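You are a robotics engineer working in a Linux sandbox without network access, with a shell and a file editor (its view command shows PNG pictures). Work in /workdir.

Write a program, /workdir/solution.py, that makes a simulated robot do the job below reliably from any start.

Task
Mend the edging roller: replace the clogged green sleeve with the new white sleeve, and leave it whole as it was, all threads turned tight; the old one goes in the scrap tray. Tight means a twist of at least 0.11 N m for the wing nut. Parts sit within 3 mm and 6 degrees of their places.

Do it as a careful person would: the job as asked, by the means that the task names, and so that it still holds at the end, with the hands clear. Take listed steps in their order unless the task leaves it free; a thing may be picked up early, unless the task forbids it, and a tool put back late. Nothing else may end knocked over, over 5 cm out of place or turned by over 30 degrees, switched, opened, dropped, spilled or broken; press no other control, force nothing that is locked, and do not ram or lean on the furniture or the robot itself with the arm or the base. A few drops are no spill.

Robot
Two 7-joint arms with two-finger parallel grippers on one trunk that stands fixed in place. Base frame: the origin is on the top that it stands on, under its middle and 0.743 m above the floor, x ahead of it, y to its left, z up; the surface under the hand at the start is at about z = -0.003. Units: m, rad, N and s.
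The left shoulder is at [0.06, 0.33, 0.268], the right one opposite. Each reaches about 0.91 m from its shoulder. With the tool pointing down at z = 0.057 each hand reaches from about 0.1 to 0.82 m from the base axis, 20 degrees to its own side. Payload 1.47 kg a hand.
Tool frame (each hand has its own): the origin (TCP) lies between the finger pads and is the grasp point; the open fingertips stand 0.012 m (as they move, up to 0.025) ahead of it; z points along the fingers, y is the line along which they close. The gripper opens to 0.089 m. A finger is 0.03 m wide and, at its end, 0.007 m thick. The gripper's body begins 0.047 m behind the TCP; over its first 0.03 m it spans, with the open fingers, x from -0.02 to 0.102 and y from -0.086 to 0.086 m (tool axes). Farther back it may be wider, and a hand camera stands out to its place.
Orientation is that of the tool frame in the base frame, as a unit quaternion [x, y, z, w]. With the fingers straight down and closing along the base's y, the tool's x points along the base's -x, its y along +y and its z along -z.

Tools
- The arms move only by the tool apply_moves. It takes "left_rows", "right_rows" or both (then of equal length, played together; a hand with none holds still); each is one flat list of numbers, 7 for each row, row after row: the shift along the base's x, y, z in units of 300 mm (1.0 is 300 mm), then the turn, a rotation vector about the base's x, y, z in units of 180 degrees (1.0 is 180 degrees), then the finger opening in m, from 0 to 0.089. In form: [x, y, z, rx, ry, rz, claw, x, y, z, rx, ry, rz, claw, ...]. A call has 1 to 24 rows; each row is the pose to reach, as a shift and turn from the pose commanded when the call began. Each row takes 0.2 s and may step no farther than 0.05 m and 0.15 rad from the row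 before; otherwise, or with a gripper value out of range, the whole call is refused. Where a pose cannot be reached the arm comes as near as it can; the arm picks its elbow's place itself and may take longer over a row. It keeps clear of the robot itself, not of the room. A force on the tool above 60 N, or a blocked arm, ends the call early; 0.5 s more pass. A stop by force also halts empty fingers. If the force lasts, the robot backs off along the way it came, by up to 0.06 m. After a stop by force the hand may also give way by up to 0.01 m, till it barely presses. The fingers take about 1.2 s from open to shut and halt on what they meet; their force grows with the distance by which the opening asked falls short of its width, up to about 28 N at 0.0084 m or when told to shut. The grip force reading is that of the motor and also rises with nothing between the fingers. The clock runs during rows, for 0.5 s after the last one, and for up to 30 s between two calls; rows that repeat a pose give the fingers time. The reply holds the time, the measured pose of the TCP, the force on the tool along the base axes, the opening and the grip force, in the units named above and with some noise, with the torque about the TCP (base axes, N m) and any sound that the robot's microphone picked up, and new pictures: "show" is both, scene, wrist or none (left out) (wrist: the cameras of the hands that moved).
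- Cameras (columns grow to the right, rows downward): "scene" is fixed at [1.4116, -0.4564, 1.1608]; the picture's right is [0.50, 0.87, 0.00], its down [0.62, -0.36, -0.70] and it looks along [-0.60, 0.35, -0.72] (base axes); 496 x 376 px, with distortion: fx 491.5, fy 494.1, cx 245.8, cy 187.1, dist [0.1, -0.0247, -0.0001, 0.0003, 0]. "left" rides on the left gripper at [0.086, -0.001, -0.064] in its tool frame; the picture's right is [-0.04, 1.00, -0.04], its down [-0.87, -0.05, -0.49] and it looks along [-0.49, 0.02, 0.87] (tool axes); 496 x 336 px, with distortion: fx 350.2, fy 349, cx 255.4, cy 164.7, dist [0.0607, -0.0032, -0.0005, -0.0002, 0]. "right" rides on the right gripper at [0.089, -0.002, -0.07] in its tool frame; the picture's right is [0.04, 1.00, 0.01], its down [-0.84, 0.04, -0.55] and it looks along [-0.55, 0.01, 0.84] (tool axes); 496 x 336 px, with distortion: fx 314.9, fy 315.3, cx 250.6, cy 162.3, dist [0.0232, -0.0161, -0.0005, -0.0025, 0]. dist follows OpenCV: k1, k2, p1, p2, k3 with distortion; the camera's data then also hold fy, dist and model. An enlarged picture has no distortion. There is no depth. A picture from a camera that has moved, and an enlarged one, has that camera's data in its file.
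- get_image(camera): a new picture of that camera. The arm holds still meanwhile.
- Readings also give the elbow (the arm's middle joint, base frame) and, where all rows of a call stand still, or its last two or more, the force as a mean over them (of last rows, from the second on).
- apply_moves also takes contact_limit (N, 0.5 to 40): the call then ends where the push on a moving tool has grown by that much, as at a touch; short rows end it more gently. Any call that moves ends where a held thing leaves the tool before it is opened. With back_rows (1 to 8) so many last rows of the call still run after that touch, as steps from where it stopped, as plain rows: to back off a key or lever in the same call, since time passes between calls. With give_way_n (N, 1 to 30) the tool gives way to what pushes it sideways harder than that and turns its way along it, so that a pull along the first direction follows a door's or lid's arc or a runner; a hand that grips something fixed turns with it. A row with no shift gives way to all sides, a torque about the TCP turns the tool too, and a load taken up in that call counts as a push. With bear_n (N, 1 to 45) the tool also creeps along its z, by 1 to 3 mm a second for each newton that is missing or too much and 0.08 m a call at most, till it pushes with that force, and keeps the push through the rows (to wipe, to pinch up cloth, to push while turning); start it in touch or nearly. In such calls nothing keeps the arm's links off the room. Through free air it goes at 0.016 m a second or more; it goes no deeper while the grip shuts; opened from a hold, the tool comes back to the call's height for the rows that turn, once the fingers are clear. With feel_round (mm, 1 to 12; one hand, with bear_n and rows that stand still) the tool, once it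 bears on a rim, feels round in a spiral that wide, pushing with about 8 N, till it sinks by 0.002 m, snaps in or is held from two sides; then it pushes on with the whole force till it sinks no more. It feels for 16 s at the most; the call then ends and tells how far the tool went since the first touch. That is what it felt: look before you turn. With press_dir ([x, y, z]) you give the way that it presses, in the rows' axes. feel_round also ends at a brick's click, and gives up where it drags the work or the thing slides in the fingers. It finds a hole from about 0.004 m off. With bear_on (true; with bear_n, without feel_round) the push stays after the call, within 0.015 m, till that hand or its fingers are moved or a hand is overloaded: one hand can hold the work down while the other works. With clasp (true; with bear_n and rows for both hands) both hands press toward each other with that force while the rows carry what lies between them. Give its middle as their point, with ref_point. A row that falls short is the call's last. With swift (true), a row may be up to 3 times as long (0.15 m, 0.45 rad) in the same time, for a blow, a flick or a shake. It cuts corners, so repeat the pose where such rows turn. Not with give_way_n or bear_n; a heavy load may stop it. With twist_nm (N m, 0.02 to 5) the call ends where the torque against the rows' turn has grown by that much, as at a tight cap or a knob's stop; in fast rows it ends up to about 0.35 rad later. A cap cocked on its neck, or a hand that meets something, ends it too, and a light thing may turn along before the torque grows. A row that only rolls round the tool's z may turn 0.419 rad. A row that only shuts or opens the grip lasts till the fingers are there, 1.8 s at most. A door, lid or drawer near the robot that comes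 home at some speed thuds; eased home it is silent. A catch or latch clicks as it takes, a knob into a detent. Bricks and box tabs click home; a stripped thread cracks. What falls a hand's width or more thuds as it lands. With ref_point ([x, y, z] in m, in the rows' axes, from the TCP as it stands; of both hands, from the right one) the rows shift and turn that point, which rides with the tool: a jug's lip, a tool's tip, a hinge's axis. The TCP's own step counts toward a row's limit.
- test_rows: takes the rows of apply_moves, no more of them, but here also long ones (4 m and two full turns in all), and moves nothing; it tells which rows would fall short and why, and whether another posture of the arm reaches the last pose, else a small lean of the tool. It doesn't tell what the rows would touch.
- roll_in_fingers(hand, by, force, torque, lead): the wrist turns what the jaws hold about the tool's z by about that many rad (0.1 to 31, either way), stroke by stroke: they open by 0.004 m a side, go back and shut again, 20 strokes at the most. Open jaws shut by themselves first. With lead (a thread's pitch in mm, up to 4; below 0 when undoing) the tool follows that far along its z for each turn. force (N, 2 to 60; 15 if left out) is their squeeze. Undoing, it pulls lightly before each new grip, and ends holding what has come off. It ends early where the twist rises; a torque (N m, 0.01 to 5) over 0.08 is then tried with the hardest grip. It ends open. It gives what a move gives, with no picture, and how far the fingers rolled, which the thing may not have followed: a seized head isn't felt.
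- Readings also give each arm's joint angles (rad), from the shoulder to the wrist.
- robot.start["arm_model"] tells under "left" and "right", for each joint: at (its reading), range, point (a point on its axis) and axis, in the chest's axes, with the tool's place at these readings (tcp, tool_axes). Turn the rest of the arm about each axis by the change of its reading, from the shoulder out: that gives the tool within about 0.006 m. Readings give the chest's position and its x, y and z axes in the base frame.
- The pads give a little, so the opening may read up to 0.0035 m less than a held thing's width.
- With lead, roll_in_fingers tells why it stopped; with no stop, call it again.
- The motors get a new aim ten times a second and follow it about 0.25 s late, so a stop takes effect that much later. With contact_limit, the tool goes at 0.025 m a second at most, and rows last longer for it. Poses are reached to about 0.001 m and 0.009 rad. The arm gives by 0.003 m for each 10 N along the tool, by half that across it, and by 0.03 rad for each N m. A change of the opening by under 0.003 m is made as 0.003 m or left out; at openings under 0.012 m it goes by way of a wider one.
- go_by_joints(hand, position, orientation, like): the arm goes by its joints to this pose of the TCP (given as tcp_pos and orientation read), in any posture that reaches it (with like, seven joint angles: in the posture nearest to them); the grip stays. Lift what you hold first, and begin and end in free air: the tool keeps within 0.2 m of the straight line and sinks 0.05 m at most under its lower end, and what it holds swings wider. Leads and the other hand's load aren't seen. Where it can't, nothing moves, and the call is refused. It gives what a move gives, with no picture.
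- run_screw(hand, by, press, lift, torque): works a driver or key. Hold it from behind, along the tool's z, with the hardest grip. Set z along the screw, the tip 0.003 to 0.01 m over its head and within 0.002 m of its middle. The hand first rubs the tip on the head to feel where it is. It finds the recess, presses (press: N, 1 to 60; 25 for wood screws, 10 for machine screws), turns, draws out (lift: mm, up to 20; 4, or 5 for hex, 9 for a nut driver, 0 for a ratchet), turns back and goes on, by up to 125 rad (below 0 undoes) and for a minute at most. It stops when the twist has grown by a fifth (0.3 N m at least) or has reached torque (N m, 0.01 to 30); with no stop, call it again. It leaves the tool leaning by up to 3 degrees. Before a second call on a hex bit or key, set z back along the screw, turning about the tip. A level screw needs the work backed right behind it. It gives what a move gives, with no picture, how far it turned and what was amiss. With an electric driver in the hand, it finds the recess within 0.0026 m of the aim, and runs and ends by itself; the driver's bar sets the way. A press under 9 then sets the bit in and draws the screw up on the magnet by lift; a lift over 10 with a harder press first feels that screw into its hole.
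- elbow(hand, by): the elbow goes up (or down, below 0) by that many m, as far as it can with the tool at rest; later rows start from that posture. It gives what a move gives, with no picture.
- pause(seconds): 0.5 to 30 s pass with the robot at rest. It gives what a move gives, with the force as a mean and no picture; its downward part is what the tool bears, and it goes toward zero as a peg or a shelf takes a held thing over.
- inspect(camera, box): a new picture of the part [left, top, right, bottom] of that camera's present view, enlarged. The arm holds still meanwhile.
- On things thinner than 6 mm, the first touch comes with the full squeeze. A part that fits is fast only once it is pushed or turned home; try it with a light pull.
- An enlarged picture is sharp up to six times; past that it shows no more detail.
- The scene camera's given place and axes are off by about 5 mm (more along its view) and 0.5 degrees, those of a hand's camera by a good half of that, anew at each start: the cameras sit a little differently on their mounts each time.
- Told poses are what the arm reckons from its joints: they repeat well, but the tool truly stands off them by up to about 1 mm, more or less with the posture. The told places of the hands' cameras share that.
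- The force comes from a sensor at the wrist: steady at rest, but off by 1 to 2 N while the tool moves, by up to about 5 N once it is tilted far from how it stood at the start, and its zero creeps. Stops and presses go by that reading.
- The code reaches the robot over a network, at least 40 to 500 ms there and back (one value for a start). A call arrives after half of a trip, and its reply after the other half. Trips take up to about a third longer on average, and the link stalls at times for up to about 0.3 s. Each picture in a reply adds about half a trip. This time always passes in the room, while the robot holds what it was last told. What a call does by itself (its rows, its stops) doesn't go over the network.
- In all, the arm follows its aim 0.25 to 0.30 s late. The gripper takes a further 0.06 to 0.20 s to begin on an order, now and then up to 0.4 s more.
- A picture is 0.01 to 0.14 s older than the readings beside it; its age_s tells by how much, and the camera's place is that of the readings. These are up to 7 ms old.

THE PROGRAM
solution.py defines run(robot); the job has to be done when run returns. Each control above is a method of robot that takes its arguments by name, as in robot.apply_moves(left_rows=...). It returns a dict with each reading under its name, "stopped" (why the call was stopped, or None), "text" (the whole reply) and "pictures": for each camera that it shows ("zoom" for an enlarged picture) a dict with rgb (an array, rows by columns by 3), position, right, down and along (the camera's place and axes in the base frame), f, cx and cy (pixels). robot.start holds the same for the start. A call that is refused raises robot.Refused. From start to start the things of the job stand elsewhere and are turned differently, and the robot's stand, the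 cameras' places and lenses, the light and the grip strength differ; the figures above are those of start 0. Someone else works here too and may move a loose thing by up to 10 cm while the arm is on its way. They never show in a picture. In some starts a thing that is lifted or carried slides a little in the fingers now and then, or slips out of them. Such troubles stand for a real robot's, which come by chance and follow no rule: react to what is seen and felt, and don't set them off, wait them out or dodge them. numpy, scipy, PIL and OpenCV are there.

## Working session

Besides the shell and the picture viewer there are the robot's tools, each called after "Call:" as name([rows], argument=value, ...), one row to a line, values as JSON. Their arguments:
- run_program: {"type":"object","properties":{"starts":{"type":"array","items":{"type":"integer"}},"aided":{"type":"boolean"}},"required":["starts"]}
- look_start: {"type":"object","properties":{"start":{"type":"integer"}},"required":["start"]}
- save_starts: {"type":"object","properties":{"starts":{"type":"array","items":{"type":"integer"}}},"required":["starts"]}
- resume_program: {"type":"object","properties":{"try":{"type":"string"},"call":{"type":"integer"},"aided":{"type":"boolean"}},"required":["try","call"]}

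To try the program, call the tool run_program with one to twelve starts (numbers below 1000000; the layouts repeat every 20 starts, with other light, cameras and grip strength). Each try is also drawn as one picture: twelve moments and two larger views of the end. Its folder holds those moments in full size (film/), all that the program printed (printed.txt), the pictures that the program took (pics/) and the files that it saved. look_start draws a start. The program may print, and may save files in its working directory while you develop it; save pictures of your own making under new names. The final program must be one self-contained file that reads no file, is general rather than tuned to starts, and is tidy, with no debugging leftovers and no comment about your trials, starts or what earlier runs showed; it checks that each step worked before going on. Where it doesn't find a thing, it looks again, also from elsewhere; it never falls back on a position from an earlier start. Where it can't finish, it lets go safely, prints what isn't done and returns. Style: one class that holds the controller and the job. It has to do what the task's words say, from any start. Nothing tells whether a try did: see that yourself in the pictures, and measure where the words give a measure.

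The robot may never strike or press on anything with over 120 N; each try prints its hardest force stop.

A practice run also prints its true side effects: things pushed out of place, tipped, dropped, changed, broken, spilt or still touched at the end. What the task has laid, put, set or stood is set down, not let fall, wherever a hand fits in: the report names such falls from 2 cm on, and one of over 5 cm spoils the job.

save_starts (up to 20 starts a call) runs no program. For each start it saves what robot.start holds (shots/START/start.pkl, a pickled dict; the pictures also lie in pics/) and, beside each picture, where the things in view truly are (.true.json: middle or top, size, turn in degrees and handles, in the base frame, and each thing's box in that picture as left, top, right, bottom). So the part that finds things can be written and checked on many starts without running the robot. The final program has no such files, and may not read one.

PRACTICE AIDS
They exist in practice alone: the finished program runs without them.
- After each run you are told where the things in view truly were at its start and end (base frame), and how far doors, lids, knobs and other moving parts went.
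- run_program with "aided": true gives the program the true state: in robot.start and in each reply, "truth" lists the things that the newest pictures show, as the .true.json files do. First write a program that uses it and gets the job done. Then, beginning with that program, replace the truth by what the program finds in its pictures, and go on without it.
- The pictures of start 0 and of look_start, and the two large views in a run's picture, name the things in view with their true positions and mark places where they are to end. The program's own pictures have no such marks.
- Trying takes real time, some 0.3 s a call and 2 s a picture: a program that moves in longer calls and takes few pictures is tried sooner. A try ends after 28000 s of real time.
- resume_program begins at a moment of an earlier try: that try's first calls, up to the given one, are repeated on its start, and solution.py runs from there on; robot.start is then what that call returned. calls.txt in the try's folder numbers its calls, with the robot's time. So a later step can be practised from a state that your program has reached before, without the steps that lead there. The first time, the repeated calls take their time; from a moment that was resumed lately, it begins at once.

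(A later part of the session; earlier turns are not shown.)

```bash
cd /workdir && cat dev/vision.py
```

```text
"""Replace the clogged sleeve of an edging roller.

The left hand, fingers down, takes the parts off the upright axle, parks them on the board and
puts them back. The right hand holds the old sleeve while the plug is drawn, and scraps it.
Parts are found by matching their outlines with the edges in the hand cameras' pictures.
"""
from contextlib import suppress
from itertools import product

import cv2
import numpy as np
from scipy.ndimage import map_coordinates
from scipy.optimize import least_squares
from scipy.spatial.transform import Rotation

MM = 0.001
DEG = np.pi / 180
UP = np.array([0.0, 0.0, 1.0])
UPRIGHT = np.eye(3)
LEVEL = np.eye(3)[:2]

# Proportions of the parts in mm, as (height, outer radius) from the foot up, and their bores.
# The roller's actual size is measured and scales them all.
SLEEVE = [(0, 22), (4, 27.2), (96, 27.2), (100, 22)]
PROFILE = {
    "axle": [(34, 3), (178.5, 3), (180, 2)],
    "hub": [(0, 23), (4, 23), (4, 17.5), (14.8, 17.5), (18, 14.5)],
    "old sleeve": SLEEVE,
    "new sleeve": SLEEVE,
    "plug": [(0, 14.5), (3, 17.5), (14, 17.5), (14, 23), (22, 23), (23, 22)],
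    "guard": [(0, 29), (3, 29), (3, 11.9), (12, 11)],
    "spacer": [(0, 8.8), (8.4, 8.8), (9, 8.4)],
    "nut": [(0, 7.3), (11.4, 6)],
}
BORE = {"axle": 0, "hub": 3.3, "old sleeve": 17.8, "new sleeve": 17.8, "plug": 3.1, "guard": 3.4,
        "spacer": 3.3, "nut": 3.2}
WING = np.array([(6.4, 3.2), (11.5, 3.5), (18.3, 12.4), (17.5, 18.9), (14.9, 20.6), (9.2, 19), (5.6, 11.9)])
WING_THICKNESS = 3.2
TRAY_RIM = 0.032
# Height of each part's foot above the board in the finished roller.
SEAT = {"axle": 0, "hub": 34, "old sleeve": 38, "new sleeve": 38, "plug": 124, "guard": 147,
        "spacer": 159, "nut": 169}
MENDED = ["axle", "hub", "new sleeve", "plug", "guard", "spacer", "nut"]
AXLE_TIP = 180
GUARD_DISC = 150
SCALES = np.arange(0.88, 1.13, 0.04)
RADIUS = {"old sleeve": 28, "new sleeve": 28, "plug": 23, "guard": 29, "spacer": 9, "nut": 19}
# The least score of an outline in a close view that counts as seeing the part.
LEAST_SCORE = {"old sleeve": 0.36, "new sleeve": 0.36, "plug": 0.38, "guard": 0.42, "spacer": 0.46, "nut": 0.25}
# The ways in which a part can rest: how far its axis leans (degrees), and the height of its middle.
RESTS = {"old sleeve": {0: 50, 90: 27}, "new sleeve": {0: 50, 90: 27}, "plug": {0: 11.5}, "guard": {0: 6},
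         "spacer": {0: 4.5, 90: 8.8}, "nut": {0: 5.7, 120: 8}}
# Where a part is gripped from above: the fingertips' height over its foot, and its width there.
GRIP = {"old sleeve": (81, 53), "new sleeve": (81, 53), "plug": (16.2, 45), "guard": (5.5, 22.6),
        "spacer": (2.2, 18), "nut": (13.5, 3.1)}
# Where a part is gripped when it lies on its side: the place along its axis, and its width there.
SIDE_GRIP = {"old sleeve": (75, 53), "new sleeve": (75, 53), "spacer": (17, 18), "nut": (12.4, 36)}
# How far above its seat a part may stop when it is lowered lightly over the axle.
SLACK = {"hub": 0, "new sleeve": 3, "plug": 15, "guard": 3, "spacer": 3, "nut": 11}
# Upright cylinders round the stack, the frame, the vice, their base and the leaflet: place along
# and across the handle, radius and top.
FRAME = [(0, 0, 30, 190), (42, 0, 6, 95), (80, 0, 10, 100), (120, 0, 15, 110), (200, 0, 70, 120),
         *((u, v, 36, 19) for u in (-25, 20, 65, 110) for v in (-28, 28)), (220, 300, 120, 280)]
PITCH = 1.2 * MM
SNUG, TIGHT = 0.055, 0.24      # N m: the nut begins to bear; it is tight, with a margin over what is asked
MOST_STROKES = 24
MOST_TROUBLES = 14

LEFT, RIGHT = "left", "right"
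SHOULDER = {LEFT: np.array([0.06, 0.33, 0.268]), RIGHT: np.array([0.06, -0.33, 0.268])}
REST = {LEFT: np.array([0.35, 0.27, 0.35]), RIGHT: np.array([0.36, -0.39, 0.35])}
VANTAGES = np.array([[0.32, 0.04, 0.41], [0.42, 0.2, 0.41], [0.45, -0.08, 0.41], [0.2, 0.04, 0.41]])
WIDE_OPEN = 0.089
BACKLASH = 0.6 * MM
ROLL_RANGE = 145 * DEG
AMPLE = 0.018


def unit(v):
    return v / np.maximum(np.linalg.norm(v, axis=-1, keepdims=True), 1e-12)


def turned(rotation_vector):
    return Rotation.from_rotvec(rotation_vector).as_matrix()


def heading(angle):
    """Level unit vectors at these angles from the x axis."""
    return np.stack([np.cos(angle), np.sin(angle), np.zeros_like(angle, dtype=float)], -1)


def make_view(picture, error=np.zeros(6)):
    """A picture as a pinhole view, corrected for the camera's error (shift and turn in its own axes)."""
    focal = np.array([picture["f"], picture.get("fy", picture["f"])])
    centre = np.array([picture["cx"], picture["cy"]])
    rgb = picture["rgb"]
    if picture.get("dist") is not None:
        matrix = np.array([[focal[0], 0, centre[0]], [0, focal[1], centre[1]], [0, 0, 1]])
        rgb = cv2.undistort(rgb, matrix, np.array(picture["dist"], float))
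    axes = np.column_stack([picture["right"], picture["down"], picture["along"]])
    view = {"rgb": rgb, "eye": np.array(picture["position"]), "axes": axes, "focal": focal, "centre": centre}
    smooth = cv2.GaussianBlur(np.log(rgb.astype(np.float32) + 25), (0, 0), 1.0)
    gx, gy = cv2.Sobel(smooth, -1, 1, 0), cv2.Sobel(smooth, -1, 0, 1)
    energy = (gx * gx + gy * gy).sum(2)
    view["edges"] = np.dstack([(gx * gx - gy * gy).sum(2), (2 * gx * gy).sum(2)])
    view["noise"] = 6 * float(np.quantile(energy, 0.4))
    view["field"] = view["edges"] / (cv2.dilate(energy, np.ones((3, 3))) + view["noise"])[..., None]
    return corrected(view, error)


def corrected(view, error):
    return dict(view, eye=view["eye"] + view["axes"] @ error[:3], axes=view["axes"] @ turned(error[3:]))


def project(view, points):
    local = (points - view["eye"]) @ view["axes"]
    return local[..., :2] / np.maximum(local[..., 2:], 1e-3) * view["focal"] + view["centre"]


def crossing(eyes, points):
    """Where the lines of sight from these eyes through these points come nearest to each other."""
    across = [np.eye(3) - np.outer(ray, ray) for ray in unit(np.subtract(points, eyes))]
    return np.linalg.solve(sum(across), sum(a @ eye for a, eye in zip(across, eyes)))


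def attitudes(name, lean):
    """The part's axes for all the distinct ways that it can be turned while it leans by this angle."""
    span = (360 if lean else 180) if name == "nut" else (180 if lean else 1)
    return [turned(UP * yaw * DEG) @ turned([lean * DEG, 0, 0]) for yaw in range(0, span, 4)]


def inside(name, points):
    """Which points (mm, in the part's own frame) lie in its material."""
    heights, radii = np.array(PROFILE[name], float).T
    r, z = np.hypot(points[..., 0], points[..., 1]), points[..., 2]
    solid = (r < np.interp(z, heights, radii, left=0, right=0) - 0.1) & (r > BORE[name] + 0.1)
    if name == "nut":
        x = np.abs(points[..., 0])
        low = np.interp(x, *WING[:3].T, left=99, right=99)
        high = np.interp(x, *WING[:1:-1].T)
        solid |= (np.abs(points[..., 1]) < WING_THICKNESS / 2 - 0.1) & (z > low + 0.1) & (z < high - 0.1)
    return solid


def part_edges(name, eye, spacing):
    """Points and tangents along a part's rims and silhouette for an eye in its own frame (mm)."""
    profile = PROFILE[name]
    rims = [(profile[0][0], BORE[name]), (profile[-1][0], BORE[name])]
    bearing, distance = np.arctan2(eye[1], eye[0]), np.hypot(eye[0], eye[1])
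    if profile is not SLEEVE:
        rims += profile
    elif abs(eye[2] - 50) < distance:
        rims += profile[::3]
    points, tangents, lines = [], [], []
    for z, r in rims:
        if r > 0:
            around = heading(np.linspace(0, 2 * np.pi, int(2 * np.pi * np.sqrt(12 * r) / spacing), endpoint=False))
            points.append(around * r + UP * z)
            tangents.append(np.cross(UP, around))
    for (z0, r0), (z1, r1) in zip(profile, profile[1:]):
        if z1 - z0 > 5:
            grazing = (r0 + (r1 - r0) * (eye[2] - z0) / (z1 - z0)) / max(distance, 1e-6)
            if abs(grazing) < 1:
                for side in heading(bearing + np.array([-1, 1]) * np.arccos(grazing)):
                    lines.append((side * r0 + UP * z0, side * r1 + UP * z1))
    if name == "nut":
        for x_sign in (-1, 1):
            for y in (-WING_THICKNESS / 2, WING_THICKNESS / 2):
                corners = np.array([(x_sign * x, y, z) for x, z in WING])
                lines += zip(corners, corners[1:])
    for a, b in lines:
        count = int(np.clip(np.linalg.norm(b - a) / spacing, 1, 40 / spacing))
        points.append(a + np.outer((np.arange(count) + 0.5) / count, b - a))
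        tangents.append(np.tile(unit(b - a), (count, 1)))
    return np.vstack(points), np.vstack(tangents)


def in_fingers(points, gap):
    """Which points (tool frame) lie in the fingers, with a small margin."""
    x, y, z = np.abs(points[..., 0]), np.abs(points[..., 1]) - gap / 2, fingertip(gap) - points[..., 2]
    return (x < 16.5 * MM) & (z > -0.5 * MM) & (y > -0.3 * MM) & (y < np.where(z < 14 * MM, 8 * MM, 16 * MM))


def fingertip(gap):
    """How far the fingertips stand ahead of the TCP at this opening; they swing on links."""
    return np.sqrt(0.055 ** 2 - (gap / 2 - 0.009) ** 2) - 0.030


def outline(view, model, origin, axes, scale, spacing):
    """The edges of a model ({part: height of its foot}) that this view can see, in the model's frame (m)."""
    eye = (view["eye"] - origin) @ axes / (scale * MM)
    edges = [part_edges(name, eye - UP * foot, spacing) for name, foot in model.items()]
    points = np.vstack([p + UP * foot for (p, _), foot in zip(edges, model.values())])
    tangents = np.vstack([t for _, t in edges])
    rays = points[:, None] + unit(eye - points)[:, None] * np.geomspace(0.7, 110, 60)[:, None]
    hidden = np.any([inside(name, rays - UP * foot).any(1) for name, foot in model.items()], 0)
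    if "hand" in view:
        tcp, tool, gap = view["hand"]
        hidden |= in_fingers((origin + rays @ axes.T * scale * MM - tcp) @ tool, gap).any(1)
    return points[~hidden] * MM, tangents[~hidden]


def edge_normals(view, points, tangents):
    """Pixel positions of edge points, their normals in the picture, and those at twice the angle."""
    pixels = project(view, points)
    along = unit(project(view, points + tangents * 1e-4) - pixels)
    nx, ny = along[..., 1], -along[..., 0]
    return pixels, np.stack([nx, ny], -1), np.stack([nx * nx - ny * ny, 2 * nx * ny], -1)


def grid(directions, reaches, step):
    """Shifts on a regular grid along the given directions."""
    ticks = [np.arange(-round(reach / step), round(reach / step) + 1) * step for reach in reaches]
    return np.stack(np.meshgrid(*ticks), -1).reshape(-1, len(ticks)) @ np.array(directions)


def match(view, model, origin, axes, scale, shifts, spacing=2.5):
    """How well the model's outline agrees with the picture's edges (at most 1) for each shift."""
    points, tangents = outline(view, model, origin, axes, scale, spacing)
    if len(points) < 8:
        return np.zeros(len(shifts))
    points, tangents = origin + points @ axes.T * scale, tangents @ axes.T
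    doubled = edge_normals(view, points, tangents)[2].astype(np.float32)
    to_pixels = view["axes"] @ np.array([[view["focal"][0], 0, 0], [0, view["focal"][1], 0], [*view["centre"], 1]])
    points = ((points - view["eye"]) @ to_pixels).T.astype(np.float32)
    scores = []
    for batch in np.array_split((shifts @ to_pixels).astype(np.float32), len(shifts) // 500 + 1):
        x, y, depth = (np.add.outer(batch[:, k], points[k]) for k in range(3))
        found = cv2.remap(view["field"], x / depth, y / depth, cv2.INTER_LINEAR)
        scores.append(found.reshape(len(batch), -1) @ doubled.ravel() / len(doubled))
    return np.concatenate(scores)


def scan(view, model, centre, reach, axes, scale):
    """The best score of the model within reach of centre on the same level, and where it has it."""
    step = 1.3 * np.linalg.norm(centre + UP * max(model.values()) * MM - view["eye"]) / view["focal"][0]
    shifts = grid(LEVEL, [min(reach, 0.04)] * 2, step)
    best = 0.0, centre
    for tile in centre + grid(LEVEL, [reach] * 2, 0.0801):
        if np.all(np.abs(project(view, tile) - np.array(view["rgb"].shape[1::-1]) / 2) < 300):
            scores = match(view, model, tile, axes, scale, shifts, 3 * len(model) ** 0.5)
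            if scores.max() > best[0]:
                best = scores.max(), tile + shifts[scores.argmax()]
    return best


def refine(views, model, origin, axes, scale, freedoms):
    """Fit the model to the nearest edges in the views.

    Each row of freedoms is one way in which the fit may change, sized by its likely amount: the
    model's shift (3), turn (3) and scale (1), then the camera's error (6). Returns the fit, with
    the share of the outline that lies on an edge as its quality.
    """
    def placed(amounts):
        change = amounts @ freedoms
        return origin + change[:3], turned(change[3:6]) @ axes, scale + change[6], change[7:]

    def misfits(amounts, pairs):
        at, turn, size, error = placed(amounts)
        return np.concatenate([((project(corrected(view, error), at + points @ turn.T * size) - found) * normals).sum(1)
                               for view, points, found, normals in pairs])

    amounts = np.zeros(len(freedoms))
    for band in (5, 4, 3, 2, 2):
        at, turn, size, error = placed(amounts)
        offsets = np.arange(-band, band + 0.01, 0.25)
        pairs, total = [], 0
        for view in views:
            points, tangents = outline(corrected(view, error), model, at, turn, size, 1.0)
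            pixels, normals, doubled = edge_normals(corrected(view, error), at + points @ turn.T * size, tangents @ turn.T)
            across = pixels[:, None] + normals[:, None] * offsets[:, None]
            strength = sum(map_coordinates(view["edges"][..., k], [across[..., 1], across[..., 0]], order=3, prefilter=False)
                           * doubled[:, k:k + 1] for k in range(2))
            inner = strength[:, 1:-1]
            peaks = (inner >= strength[:, :-2]) & (inner > strength[:, 2:]) & (inner > view["noise"] / 2)
            best = np.argmax(peaks * np.abs(inner) ** 0.25 * np.exp(-(offsets[1:-1] / band) ** 2), 1)
            seen = peaks.any(1)
            pairs.append((view, points[seen], (pixels + normals * offsets[best + 1, None])[seen], normals[seen]))
            total += len(points)
        for _ in range(3):
            weights = 1 / np.hypot(1, misfits(amounts, pairs) * 3 / band)
            amounts = least_squares(lambda a: np.r_[misfits(a, pairs) * weights, a], amounts).x
    at, turn, size, error = placed(amounts)
    quality = np.sum(np.abs(misfits(amounts, pairs)) < 1.2) / max(total, 20)
    return {"origin": at, "axes": turn, "scale": size, "error": error, "quality": quality}


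def freedom(shifts=(), turns=(), scale=0.0, camera=False):
    """The rows of freedoms for refine."""
    rows = [np.r_[s, np.zeros(10)] for s in shifts] + [np.r_[np.zeros(3), t, np.zeros(7)] for t in turns]
    if scale:
        rows.append(np.eye(13)[6] * scale)
    if camera:
        rows += list(np.eye(13)[7:] * np.array([2 * MM] * 3 + [0.25 * DEG] * 3)[:, None])
    return np.array(rows)


def colours(view, points):
    """Logarithmic colours of a two-dimensional table of points."""
    pixels = np.clip(project(view, points), -9, 9999).astype(np.float32)
    return np.log(cv2.remap(view["rgb"], pixels, None, cv2.INTER_LINEAR, borderMode=cv2.BORDER_REPLICATE) + 15.0)


def find_handle(view, axle, scale):
    """How clearly a red bar leads away from the axle, and its bearing."""
    bearings = np.arange(-180, 180, 0.5) * DEG
    line = axle + (heading(bearings)[:, None] * np.linspace(0.11, 0.19, 20)[:, None] + UP * 0.095) * scale

    def redness(aside):
        colour = colours(view, line + heading(bearings + np.pi / 2)[:, None] * aside)
        return colour[..., 0] - colour[..., 1]

    bar = np.mean([redness(aside * MM) for aside in range(-10, 11, 4)], 0)
    scores = (bar - np.maximum(redness(-0.022), redness(0.022))).mean(1)
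    return scores.max(), bearings[scores.argmax()]


def find_tray(view, centre, bearing, reach):
    """How clearly (at most 1) a dark rectangle of the tray's size lies near centre, and its middle."""
    cell, best = 2 * MM, (0.0, centre)
    ticks = np.arange(-reach - 0.1, reach + 0.1, cell)
    for angle in bearing + np.arange(-24, 25, 6) * DEG:
        points = centre + ticks[:, None, None] * heading(angle) + ticks[:, None] * heading(angle + np.pi / 2)
        red = colours(view, points + UP * TRAY_RIM * 0.8)[..., 0]
        scores = 0
        for axis, halves, window in ((0, range(28, 36), (61, 1)), (1, range(34, 43), (1, 49))):
            rise = cv2.blur(np.clip(np.roll(red, -2, axis) - np.roll(red, 2, axis), -0.5, 0.5), window)
            scores += np.max([np.roll(rise, -half, axis) - np.roll(rise, half, axis) for half in halves], 0) / 2
        scores, points = scores[46:-46, 46:-46], points[46:-46, 46:-46].reshape(-1, 3)
        if scores.max() > best[0]:
            best = scores.max(), points[scores.argmax()]
    return best
```

```bash
cd /workdir && sed -n 1,460p dev/job.py
```

```text
def tool_axes(azimuth, tilt=0.0):
    """The tool's axes with its camera toward azimuth; tilt swings the fingers that way from straight down."""
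    return turned(UP * azimuth) @ np.diag([1.0, -1.0, -1.0]) @ turned([0, tilt, 0])


def nearest(angle, to, period=2 * np.pi):
    """The angle, changed by whole periods to lie as near as can be to another."""
    return (angle - to + period / 2) % period + to - period / 2


def bearing_of(vector):
    return np.arctan2(vector[1], vector[0])


def with_height(point, z):
    return np.array([point[0], point[1], z])


def hand_balls(position, azimuth, tilt, opening):
    """Balls (x, y, z, radius) that fill out the hand in this pose."""
    balls = [(0.085, 0, -0.075, 0.03), (0.045, 0, -0.09, 0.035), *((0, 0, -z, 0.055) for z in (0.13, 0.2, 0.27))]
    for side in (-1, 1):
        balls += [(0, side * 0.035, -0.09, 0.045), (0, side * (opening / 2 + 0.02), -0.03, 0.024)]
        balls += [(x, side * (opening / 2 + 0.004), 0.015, 0.008) for x in (-0.009, 0.009)]
    balls = np.array(balls)
    return np.column_stack([position + balls[:, :3] @ tool_axes(azimuth, tilt).T, balls[:, 3]])


def likeliest(poses):
    return max(poses, key=lambda pose: pose["score"] if pose else 0)


def require(condition, complaint):
    if not condition:
        raise RuntimeError(complaint)


class RollerRepair:
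    """The robot's controller and the job. A step that fails raises RuntimeError and is tried again."""

    def __init__(self, robot):
        self.robot = robot
        self.reading = robot.start
        self.aim, self.aim_axes, self.lens = {}, {}, {}
        self.rows = []
        self.lens_error = {LEFT: np.zeros(6), RIGHT: np.zeros(6)}
        for hand in (LEFT, RIGHT):
            self.adopt_measured_pose(hand, WIDE_OPEN)
            position, axes = self.measured(hand)
            view = make_view(robot.start["pictures"][hand])
            self.lens[hand] = dict(view, eye=(view["eye"] - position) @ axes, axes=axes.T @ view["axes"])
        self.held = {LEFT: None, RIGHT: None}
        self.hold = {}                      # the foot of the held part in each hand's frame
        self.grip_width = {}
        self.scale = 1.0
        self.axle = np.zeros(3)             # where the axle's line meets the board
        self.handle = None                  # bearing of the roller's handle
        self.tray = None
        self.stack = {name: foot for name, foot in SEAT.items() if name != "new sleeve"}
        self.loose = {}                     # pose of each part that lies about
        self.lost = None                    # a part that has to be looked for
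        self.unloaded = robot.start         # the readings from just before the nut was gripped
        self.calibrated = self.scrapped = self.tight = self.finished = False

    # Moving

    def call(self, control, **arguments):
        reply = getattr(self.robot, control)(**arguments)
        if "left_tcp_pos" in reply:
            self.reading = reply
        return reply

    def measured(self, hand):
        return (np.array(self.reading[hand + "_tcp_pos"]),
                Rotation.from_quat(self.reading[hand + "_orientation"]).as_matrix())

    def gap(self, hand):
        return self.reading[hand + "_finger_gap"]

    def force(self, hand):
        return np.array(self.reading[hand + "_ft_force"])

    @staticmethod
    def neutral(hand, position):
        """The azimuth at which the wrist is in the middle of its range."""
        return bearing_of(position - SHOULDER[hand])

    def adopt_measured_pose(self, hand, opening):
        position, axes = self.measured(hand)
        azimuth = nearest(bearing_of(axes[:, 1]) + np.pi / 2, self.neutral(hand, position))
        self.aim[hand] = np.r_[position, azimuth, np.arctan2(axes[2, 0], -axes[2, 2]), opening]
        self.aim_axes[hand] = axes

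    def plan(self, hand, to=None, by=0.0, azimuth=None, tilt=None, opening=None, step=0.04, turn_step=0.4):
        """Add a straight leg to the next move. A row is x, y, z, azimuth, tilt and opening."""
        if not self.rows and not np.allclose(self.aim_axes[hand], tool_axes(*self.aim[hand][3:5])):
            self.rows = [self.aim[hand]]
        start = self.rows[-1] if self.rows else self.aim[hand]
        end = np.r_[(start[:3] if to is None else to) + by,
                    [old if new is None else new for old, new in zip(start[3:], (azimuth, tilt, opening))]]
        end[5] = np.clip(end[5], 0, WIDE_OPEN)
        shift, turn = np.linalg.norm((end - start)[:3]), np.linalg.norm((end - start)[3:5])
        if shift > 2 * MM or max(abs(start[4]), abs(end[4])) > 0.005:
            turn_step = min(turn_step, 0.14)
        count = int(np.ceil(max(shift / step, turn / turn_step, 1)))
        self.rows += list(np.linspace(np.r_[start[:5], end[5]], end, count + 1)[1:])

    def move(self, hand, feel=None, **leg):
        """Play the planned legs and this one. Tells whether a stop that was asked for in feel ended it."""
        self.plan(hand, **leg)
        rows, self.rows = self.rows, []
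        for batch in np.array_split(rows, (len(rows) + 23) // 24):
            start, end = self.aim[hand], batch[-1]
            numbers = [np.r_[(row[:3] - start[:3]) / 0.3,
                             Rotation.from_matrix(tool_axes(*row[3:5]) @ self.aim_axes[hand].T).as_rotvec() / np.pi,
                             row[5]] for row in batch]
            reply = self.call("apply_moves", **{hand + "_rows": np.ravel(numbers).tolist()}, **(feel or {}))
            stopped, position = reply["stopped"], self.measured(hand)[0]
            self.aim[hand], self.aim_axes[hand] = end.copy(), tool_axes(*end[3:5])
            if stopped and "row's line" in stopped:
                way = unit((end - start)[:3])
                self.aim[hand][:3] = start[:3] + way * ((position - start[:3]) @ way)
            elif stopped or "out of reach" in reply["text"]:
                self.adopt_measured_pose(hand, end[5])
            self.check_grip(hand)
            if stopped:
                require(feel, f"the {hand} hand was stopped on its way")
                return True
            require(feel or np.linalg.norm(position - end[:3]) < 0.015, f"the {hand} hand cannot reach its place")
        return False

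    def creep(self, hand, to, limit=5.0, step=5 * MM):
        """Go slowly toward a place, and tell whether a touch ended it."""
        return self.move(hand, {"contact_limit": limit}, to=to, step=step)

    def travel(self, hand, position, azimuth=None, opening=None):
        """Go above a place, high enough to pass over everything; an empty hand points its fingers down."""
        hanging = -self.to_foot(hand)[2] if self.held[hand] else 0.0
        high = with_height(position, max(self.level(AXLE_TIP) + max(0.06, hanging + 0.024), position[2]))
        if self.aim[hand][2] < high[2] - 0.02:
            self.plan(hand, to=with_height(self.aim[hand], high[2]))
        middle = self.neutral(hand, position)
        limits = middle - ROLL_RANGE, middle + ROLL_RANGE
        self.plan(hand, to=high, tilt=None if self.held[hand] else 0.0, azimuth=np.clip(self.aim[hand][3], *limits),
                  opening=opening)
        self.plan(hand, azimuth=None if azimuth is None else np.clip(nearest(azimuth, middle), *limits))
        self.move(hand)
        reached = self.measured(hand)[0]
        self.aim[hand][:3] = np.clip(high, reached - BACKLASH, reached + BACKLASH)
        self.untwist(hand)

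    def swing(self, hand, position, azimuth, tilt, like=None):
        """Go to a pose by the joints, if there is a way; the posture is the one given, or all in one plane."""
        joints = self.reading[hand + "_joint angles"]
        middle, side = self.neutral(hand, position), 1 if hand == LEFT else -1
        plain = [-side * middle, 0.0, 0.0, joints[3], 0.0, joints[5], side * (azimuth - middle)]
        with suppress(self.robot.Refused):
            reply = self.call("go_by_joints", hand=hand, position=position.tolist(), like=like or plain,
                              orientation=Rotation.from_matrix(tool_axes(azimuth, tilt)).as_quat().tolist())
            self.aim[hand][:5], self.aim_axes[hand] = [*position, azimuth, tilt], tool_axes(azimuth, tilt)
            if reply["stopped"]:
                self.adopt_measured_pose(hand, self.aim[hand][5])
            self.check_grip(hand)
            require(not reply["stopped"], f"the {hand} hand was stopped on its way")

    def untwist(self, hand):
        """If the upper arm has drifted round, turn it back, lest the shoulder reach its stop."""
        joints = self.reading[hand + "_joint angles"]
        if abs(joints[2]) > 0.45:
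            aim = self.aim[hand].copy()
            for like in (joints, None):
                self.swing(hand, aim[:3] + UP * 0.05, *aim[3:5], like)
            self.move(hand, to=aim[:3])

    def width(self, name):
        return GRIP[name][1] * self.scale * MM

    def close_on(self, hand, name, grip=GRIP):
        self.grip_width[hand] = grip[name][1] * self.scale * MM
        self.move(hand, opening=0.0)
        require(self.grips(hand), f"the fingers missed the {name}")

    def grips(self, hand):
        return abs(self.gap(hand) - self.grip_width[hand]) < min(4 * MM, 0.6 * self.grip_width[hand])

    def take(self, hand, name, foot, grip=GRIP):
        """Grip a part whose foot is at this place; from now on it rides with the hand."""
        self.close_on(hand, name, grip)
        self.held[hand] = name
        self.hold[hand] = (foot - self.measured(hand)[0]) @ self.aim_axes[hand] * [1, 0, 1]
        self.loose.pop(name, None)
        self.stack.pop(name, None)

    def to_foot(self, hand):
        """The way from the TCP to the foot of the part that the hand holds."""
        return self.aim_axes[hand] @ self.hold[hand]

    def check_grip(self, hand):
        name = self.held[hand]
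        if name and not self.grips(hand):
            self.held[hand] = None
            self.mark_lost(name, self.aim[hand])
            raise RuntimeError(f"the {name} slipped out of the fingers")

    def mark_lost(self, name, place):
        self.lost = name
        self.stack.pop(name, None)
        self.loose[name] = {"origin": with_height(place, self.level(0)), "axes": UPRIGHT}

    def release(self, hand):
        self.held[hand] = None
        self.move(hand, opening=self.gap(hand) + 0.02)

    def withdraw(self, hand):
        """Open the hand, draw it back along its fingers and take it to its place of rest."""
        if np.linalg.norm(self.aim[hand][:3] - REST[hand]) < 0.01:
            return
        if self.aim[hand][5] == 0:
            self.release(hand)
        if self.aim[hand][2] < self.level(AXLE_TIP) + 0.05:
            self.move(hand, by=-self.aim_axes[hand][:, 2] * 0.08, step=0.02)
        elif hand == LEFT:
            self.untwist(hand)
        if hand == RIGHT and abs(self.aim[hand][4]) > 0.5:
            self.move(hand, to=REST[hand], tilt=0.0)
        self.travel(hand, REST[hand])

    # Knowing the place

    def level(self, height):
        """The z of a height above the board that is given in the roller's proportions."""
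        return self.axle[2] + height * self.scale * MM

    def on_axle(self, height):
        return with_height(self.axle, self.level(height))

    def length(self, name):
        return PROFILE[name][-1][0] * self.scale * MM

    def middle(self, name, pose):
        return pose["origin"] + pose["axes"][:, 2] * self.length(name) / 2

    def grip_height(self, name):
        """How far the TCP is above the foot of a part that the fingers hold from above."""
        return GRIP[name][0] * self.scale * MM + fingertip(self.width(name))

    def clearance(self, balls, ignored=None):
        """The least distance between the balls and the things on the board."""
        along, across = heading(self.handle), heading(self.handle + np.pi / 2)
        posts = [(self.axle + (along * u + across * v + UP * top) * self.scale * MM, radius)
                 for u, v, radius, top in FRAME[ignored == "axle":]]
        posts += [(pose["origin"] + UP * (PROFILE[name][-1][0] + 9) * self.scale * MM, RADIUS[name])
                  for name, pose in self.loose.items() if name != ignored]
        return min(np.min(np.maximum(np.linalg.norm(balls[:, :2] - top[:2], axis=1) - radius * self.scale * MM,
                                     balls[:, 2] - top[2]) - balls[:, 3]) for top, radius in posts)

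    def roomiest(self, position, azimuths, opening, ignored=None, tilts=(0.0,)):
        """The first azimuth at which the hand has ample room, or else the best; and that room."""
        hands = [np.vstack([hand_balls(position, azimuth, tilt, opening) for tilt in tilts]) for azimuth in azimuths]
        rooms = [min(self.clearance(balls, ignored), AMPLE) for balls in hands]
        return azimuths[np.argmax(rooms)], max(rooms)

    def azimuths(self, hand, position):
        """The azimuths that the wrist allows at a place, the nearest to the present one first."""
        allowed = self.neutral(hand, position) + np.linspace(-ROLL_RANGE, ROLL_RANGE, 29)
        return sorted(allowed, key=lambda azimuth: abs(azimuth - self.aim[hand][3]))

    def azimuths_along(self, direction, position):
        """The azimuths that the left wrist allows at a place for closing the fingers across a direction."""
        return [azimuth for azimuth in bearing_of(direction) + np.arange(-2, 3) * np.pi
                if abs(azimuth - self.neutral(LEFT, position)) < ROLL_RANGE]

    def free_spot(self, hand, name, tilt=0.0):
        """A place on the board with room for a part and the hand, and the hand's azimuth there.

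        A tilted hand comes from the left, so that its arm stays away from the roller.
        """
        choices = []
        for across in (-0.1, 0.1, -0.035, 0.035):
            for along in np.arange(-0.03, -0.25, -0.01):
                spot = self.axle + heading(self.handle) * along + heading(self.handle + np.pi / 2) * across
                if spot[0] > (0.24 if tilt else 0.17):
                    grasp, opening = spot + UP * self.grip_height(name), self.width(name) + 0.02
                    azimuths = np.array([-105, -120]) * DEG if tilt else self.azimuths(hand, spot)[::2]
                    azimuth, room = self.roomiest(grasp, azimuths, opening, tilts=[-0.4 * tilt, 0.0, tilt] if tilt else [0.0])
                    own = self.clearance(np.array([[*spot, RADIUS[name] * self.scale * MM]]))
                    choices.append((min(room, own), spot, azimuth))
        return max(choices, key=lambda choice: choice[0])[1:]

    # Seeing

    def look(self, hand, target, half_width):
        """An enlarged picture of the target from this hand's camera."""
        position, axes = self.measured(hand)
        lens, local = self.lens[hand], (target - position) @ axes
        size = np.array(lens["rgb"].shape[1::-1])
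        share = lens["focal"][0] * half_width / np.linalg.norm(local - lens["eye"]) / size[0]
        half = size * np.clip(share, 1 / 12, 1 / 2)
        middle = np.clip(project(lens, local), half, size - half)
        reply = self.call("inspect", camera=hand, box=np.r_[middle - half, middle + half].astype(int).tolist())
        return dict(make_view(reply["pictures"]["zoom"], self.lens_error[hand]), hand=(position, axes, self.gap(hand)))

    def stack_model(self):
        return {name: foot for name, foot in self.stack.items() if name != "nut"}

    def find_roller(self, scales):
        """Find the roller's rough place and size from one vantage after another."""
        model = dict(list(self.stack_model().items())[-4:])
        for vantage in VANTAGES:
            self.travel(LEFT, vantage, np.pi, WIDE_OPEN)
            ahead = with_height(vantage + heading(0.0) * 0.13, self.level(0))
            view = self.look(LEFT, ahead, 1.0)
            score, axle, scale = max(((*scan(view, model, ahead, 0.32, UPRIGHT, scale), scale) for scale in scales),
                                     key=lambda found: found[0])
            redness, handle = find_handle(view, axle, scale)
            if score > 0.25 and redness > 0.3:
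                self.axle, self.scale, self.handle = axle, scale, handle
                return
        raise RuntimeError("the roller is nowhere to be seen")

    def circle_axle(self, count):
        """Pictures of the top of the stack, taken from all round."""
        name, foot = list(self.stack.items())[-1]
        top = self.on_axle(min(foot + PROFILE[name][-1][0], 165))
        azimuths = self.neutral(LEFT, self.axle) + (np.arange(count) - (count - 1) / 2) * 2 * np.pi / count
        views = []
        for azimuth in azimuths[::1 if self.aim[LEFT][3] < azimuths.mean() else -1]:
            self.travel(LEFT, self.axle, azimuth, 0.07)
            views.append(self.look(LEFT, top, 0.065))
        return views

    def fit_camera(self, around, others, scales):
        """Fit the roller's place and the left camera's error to views from all round, and others.

        The camera's error turns with the hand, so the axle is in the middle of where the views show it.
        """
        model = self.stack_model()
        _, places, scale = max(((*zip(*(scan(view, model, self.axle, 0.025, UPRIGHT, scale) for view in around)), scale)
                                for scale in scales), key=lambda found: sum(found[0]))
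        fit = {"origin": np.mean(places, 0), "scale": scale}
        error = np.r_[np.mean([(fit["origin"] - place) @ view["axes"] for place, view in zip(places, around)], 0), 0, 0, 0]
        for views in (around, around + others):
            fit = refine([corrected(view, error) for view in views], model, fit["origin"], UPRIGHT, fit["scale"],
                         freedom(LEVEL * 5 * MM, scale=np.std(scales), camera=True))
            error += fit["error"]
        require(fit["quality"] > 0.35, "the roller does not look as it should")
        self.axle, self.scale = fit["origin"], fit["scale"]
        return error

    def read_nut(self, views):
        """The pose of the wing nut on the axle."""
        seat, lifts = self.on_axle(SEAT["nut"] + 4), grid([UP], [7 * MM], 0.4 * MM)
        yaws = np.arange(0, 180, 4) * DEG
        scores = np.array([np.mean([match(view, {"nut": 0}, seat, turned(UP * yaw), self.scale, lifts, 1.5)
                                    for view in views], 0) for yaw in yaws])
        i, j = np.unravel_index(scores.argmax(), scores.shape)
        if scores[i, j] < LEAST_SCORE["nut"]:
            self.mark_lost("nut", self.axle)
            raise RuntimeError("the wing nut is not on the axle")
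        return refine(views, {"nut": 0}, seat + lifts[j], turned(UP * yaws[i]), self.scale,
                      freedom(np.eye(3) * MM, [UP * 0.1]))

    def touch_down(self, expected):
        """The height at which the left fingertips meet something, near the expected one."""
        reach = fingertip(self.gap(LEFT))
        require(not self.creep(LEFT, with_height(self.aim[LEFT], expected + reach + 0.018)), "something is in the way")
        require(self.creep(LEFT, with_height(self.aim[LEFT], expected + reach - 0.02), 3.0, 1.7 * MM), "nothing was felt")
        height = self.measured(LEFT)[0][2] - reach
        self.move(LEFT, by=UP * 0.012)
        return height

    def measure_roller(self):
        """Measure the roller's place by sight, its size by touch, and with them the left camera's error."""
        self.lens_error[LEFT] = np.zeros(6)
        self.untwist(LEFT)
        self.travel(RIGHT, REST[RIGHT], 0.0)
        self.find_roller(SCALES)
        self.travel(LEFT, self.on_axle(AXLE_TIP) + UP * 0.16)
        others = [self.look(LEFT, self.on_axle(GUARD_DISC), 0.08)]
        around = self.circle_axle(3)
        error = self.fit_camera(around, [], SCALES)
        nut = self.read_nut([corrected(view, error) for view in around])
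        self.travel(LEFT, self.axle, nearest(bearing_of(nut["axes"][:, 0]), self.neutral(LEFT, self.axle), np.pi), 0.038)
        disc = self.touch_down(self.level(GUARD_DISC))
        self.move(LEFT, opening=WIDE_OPEN)
        others.append(self.look(LEFT, with_height(self.axle, disc), 0.065))
        self.lens_error[LEFT] = error
        self.search("new sleeve", self.axle - heading(self.handle) * 0.1)
        self.travel(LEFT, *self.free_spot(LEFT, "spacer"), 0.018)
        self.move(LEFT, to=with_height(self.aim[LEFT], self.level(0) + 0.07), step=0.025)
        self.axle[2] = self.touch_down(disc - GUARD_DISC * self.scale * MM)
        self.lens_error[LEFT] = self.fit_camera(around, others, [(disc - self.axle[2]) / (GUARD_DISC * MM)])
        self.loose["new sleeve"]["origin"][2] = self.level(0)
        self.calibrated = True

    def check_stack(self):
        """Look at the stack from two sides: note where the axle is now, and check that the top part is seated."""
        model = self.stack_model()
        views = self.circle_axle(2)
        places = [scan(view, model, self.axle, 0.02, UPRIGHT, self.scale)[1] for view in views]
        fit = refine(views, model, np.mean(places, 0), UPRIGHT, self.scale, freedom(np.eye(3) * 3 * MM))
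        if fit["quality"] < 0.35 or abs(fit["origin"][2] - self.axle[2]) > 2 * MM:
            top = list(self.stack)[-1]
            self.find_roller([self.scale])
            if top in GRIP:
                self.mark_lost(top, self.axle)
            raise RuntimeError(f"the {top} does not sit where it should")
        self.axle[:2] = fit["origin"][:2]
        return views

    def sight(self, name, middle, reach=0.012, lean=0, share=1.0, hand=LEFT):
        """Look for a part whose middle is within reach of a point; its pose, or None.

        A share below 1 lets a less clear match pass.
        """
        view = self.look(hand, middle, 1.4 * (reach + max(RADIUS[name] * MM, self.length(name) / 2)))
        model, half = {name: 0}, self.length(name) / 2
        _, origin, axes = max(((*scan(view, model, middle - axes[:, 2] * half, reach, axes, self.scale), axes)
                               for axes in attitudes(name, lean)), key=lambda found: found[0])
        fit = refine([view], model, origin, axes, self.scale, freedom(LEVEL * 3 * MM, [UP * 0.1], 0.002))
        score = match(view, model, fit["origin"], fit["axes"], fit["scale"], np.zeros((1, 3)), 0.7)[0]
        return dict(fit, view=view, lean=lean, score=score) if score > share * LEAST_SCORE[name] else None

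    def sight_resting(self, name, place, reach=0.012, share=1.0, hand=LEFT):
        """Look for a part that stands or lies within reach of a place; its likeliest pose, or None."""
        return likeliest(self.sight(name, place + UP * height * self.scale * MM, reach, lean, share, hand)
                         for lean, height in RESTS[name].items())

    def examine(self, name, pose):
        """Look at a likely part from two sides, which also tells its height; its pose, or None."""
        poses = []
        for side in (-1, 1):
            middle = self.middle(name, pose)
            self.travel(LEFT, middle, self.neutral(LEFT, middle) + side * np.pi / 2, WIDE_OPEN)
            view = self.look(LEFT, middle, 0.05 + self.length(name))
            shifts = grid([8 * unit(pose["view"]["eye"] - middle), *LEVEL], [4 * MM] * 3, 0.4 * MM)
            middle += shifts[match(view, {name: 0}, pose["origin"], pose["axes"], self.scale, shifts).argmax()]
            pose = self.sight(name, middle, lean=pose["lean"], share=0.8)
            if not pose:
                return None
            poses.append(pose)
        views = [seen["view"] for seen in poses]
        shift = crossing([view["eye"] for view in views], [self.middle(name, seen) for seen in poses]) - self.middle(name, pose)
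        fit = refine(views, {name: 0}, pose["origin"] + shift, pose["axes"], self.scale,
                     freedom(np.eye(3) * 3 * MM, [UP * 0.1]))
        raised = self.middle(name, fit)[2] - self.level(RESTS[name][pose["lean"]])
        if abs(raised) < 2.5 * MM:
            fit["origin"][2] -= raised
        return dict(pose, **fit) if np.mean([seen["score"] for seen in poses]) > LEAST_SCORE[name] else None

    def search(self, name, last):
        """Search round a place for a loose part from one side after another, first near it and then farther."""
        last = with_height(last, self.level(0))
        vantage = with_height(np.clip(last[:2], [0.25, -0.05], [0.5, 0.3]), self.level(AXLE_TIP) + 0.16)
        for reach, turn in product((0.08, 0.24), (-135, -45, 45, 135)):
            azimuth = self.neutral(LEFT, vantage) + turn * DEG
            for place in sorted(last + grid(LEVEL, [reach] * 2, 0.08), key=lambda near: np.linalg.norm(near - last)):
                ahead, aside = (vantage - place)[:2] @ turned(UP * azimuth)[:2, :2]
```

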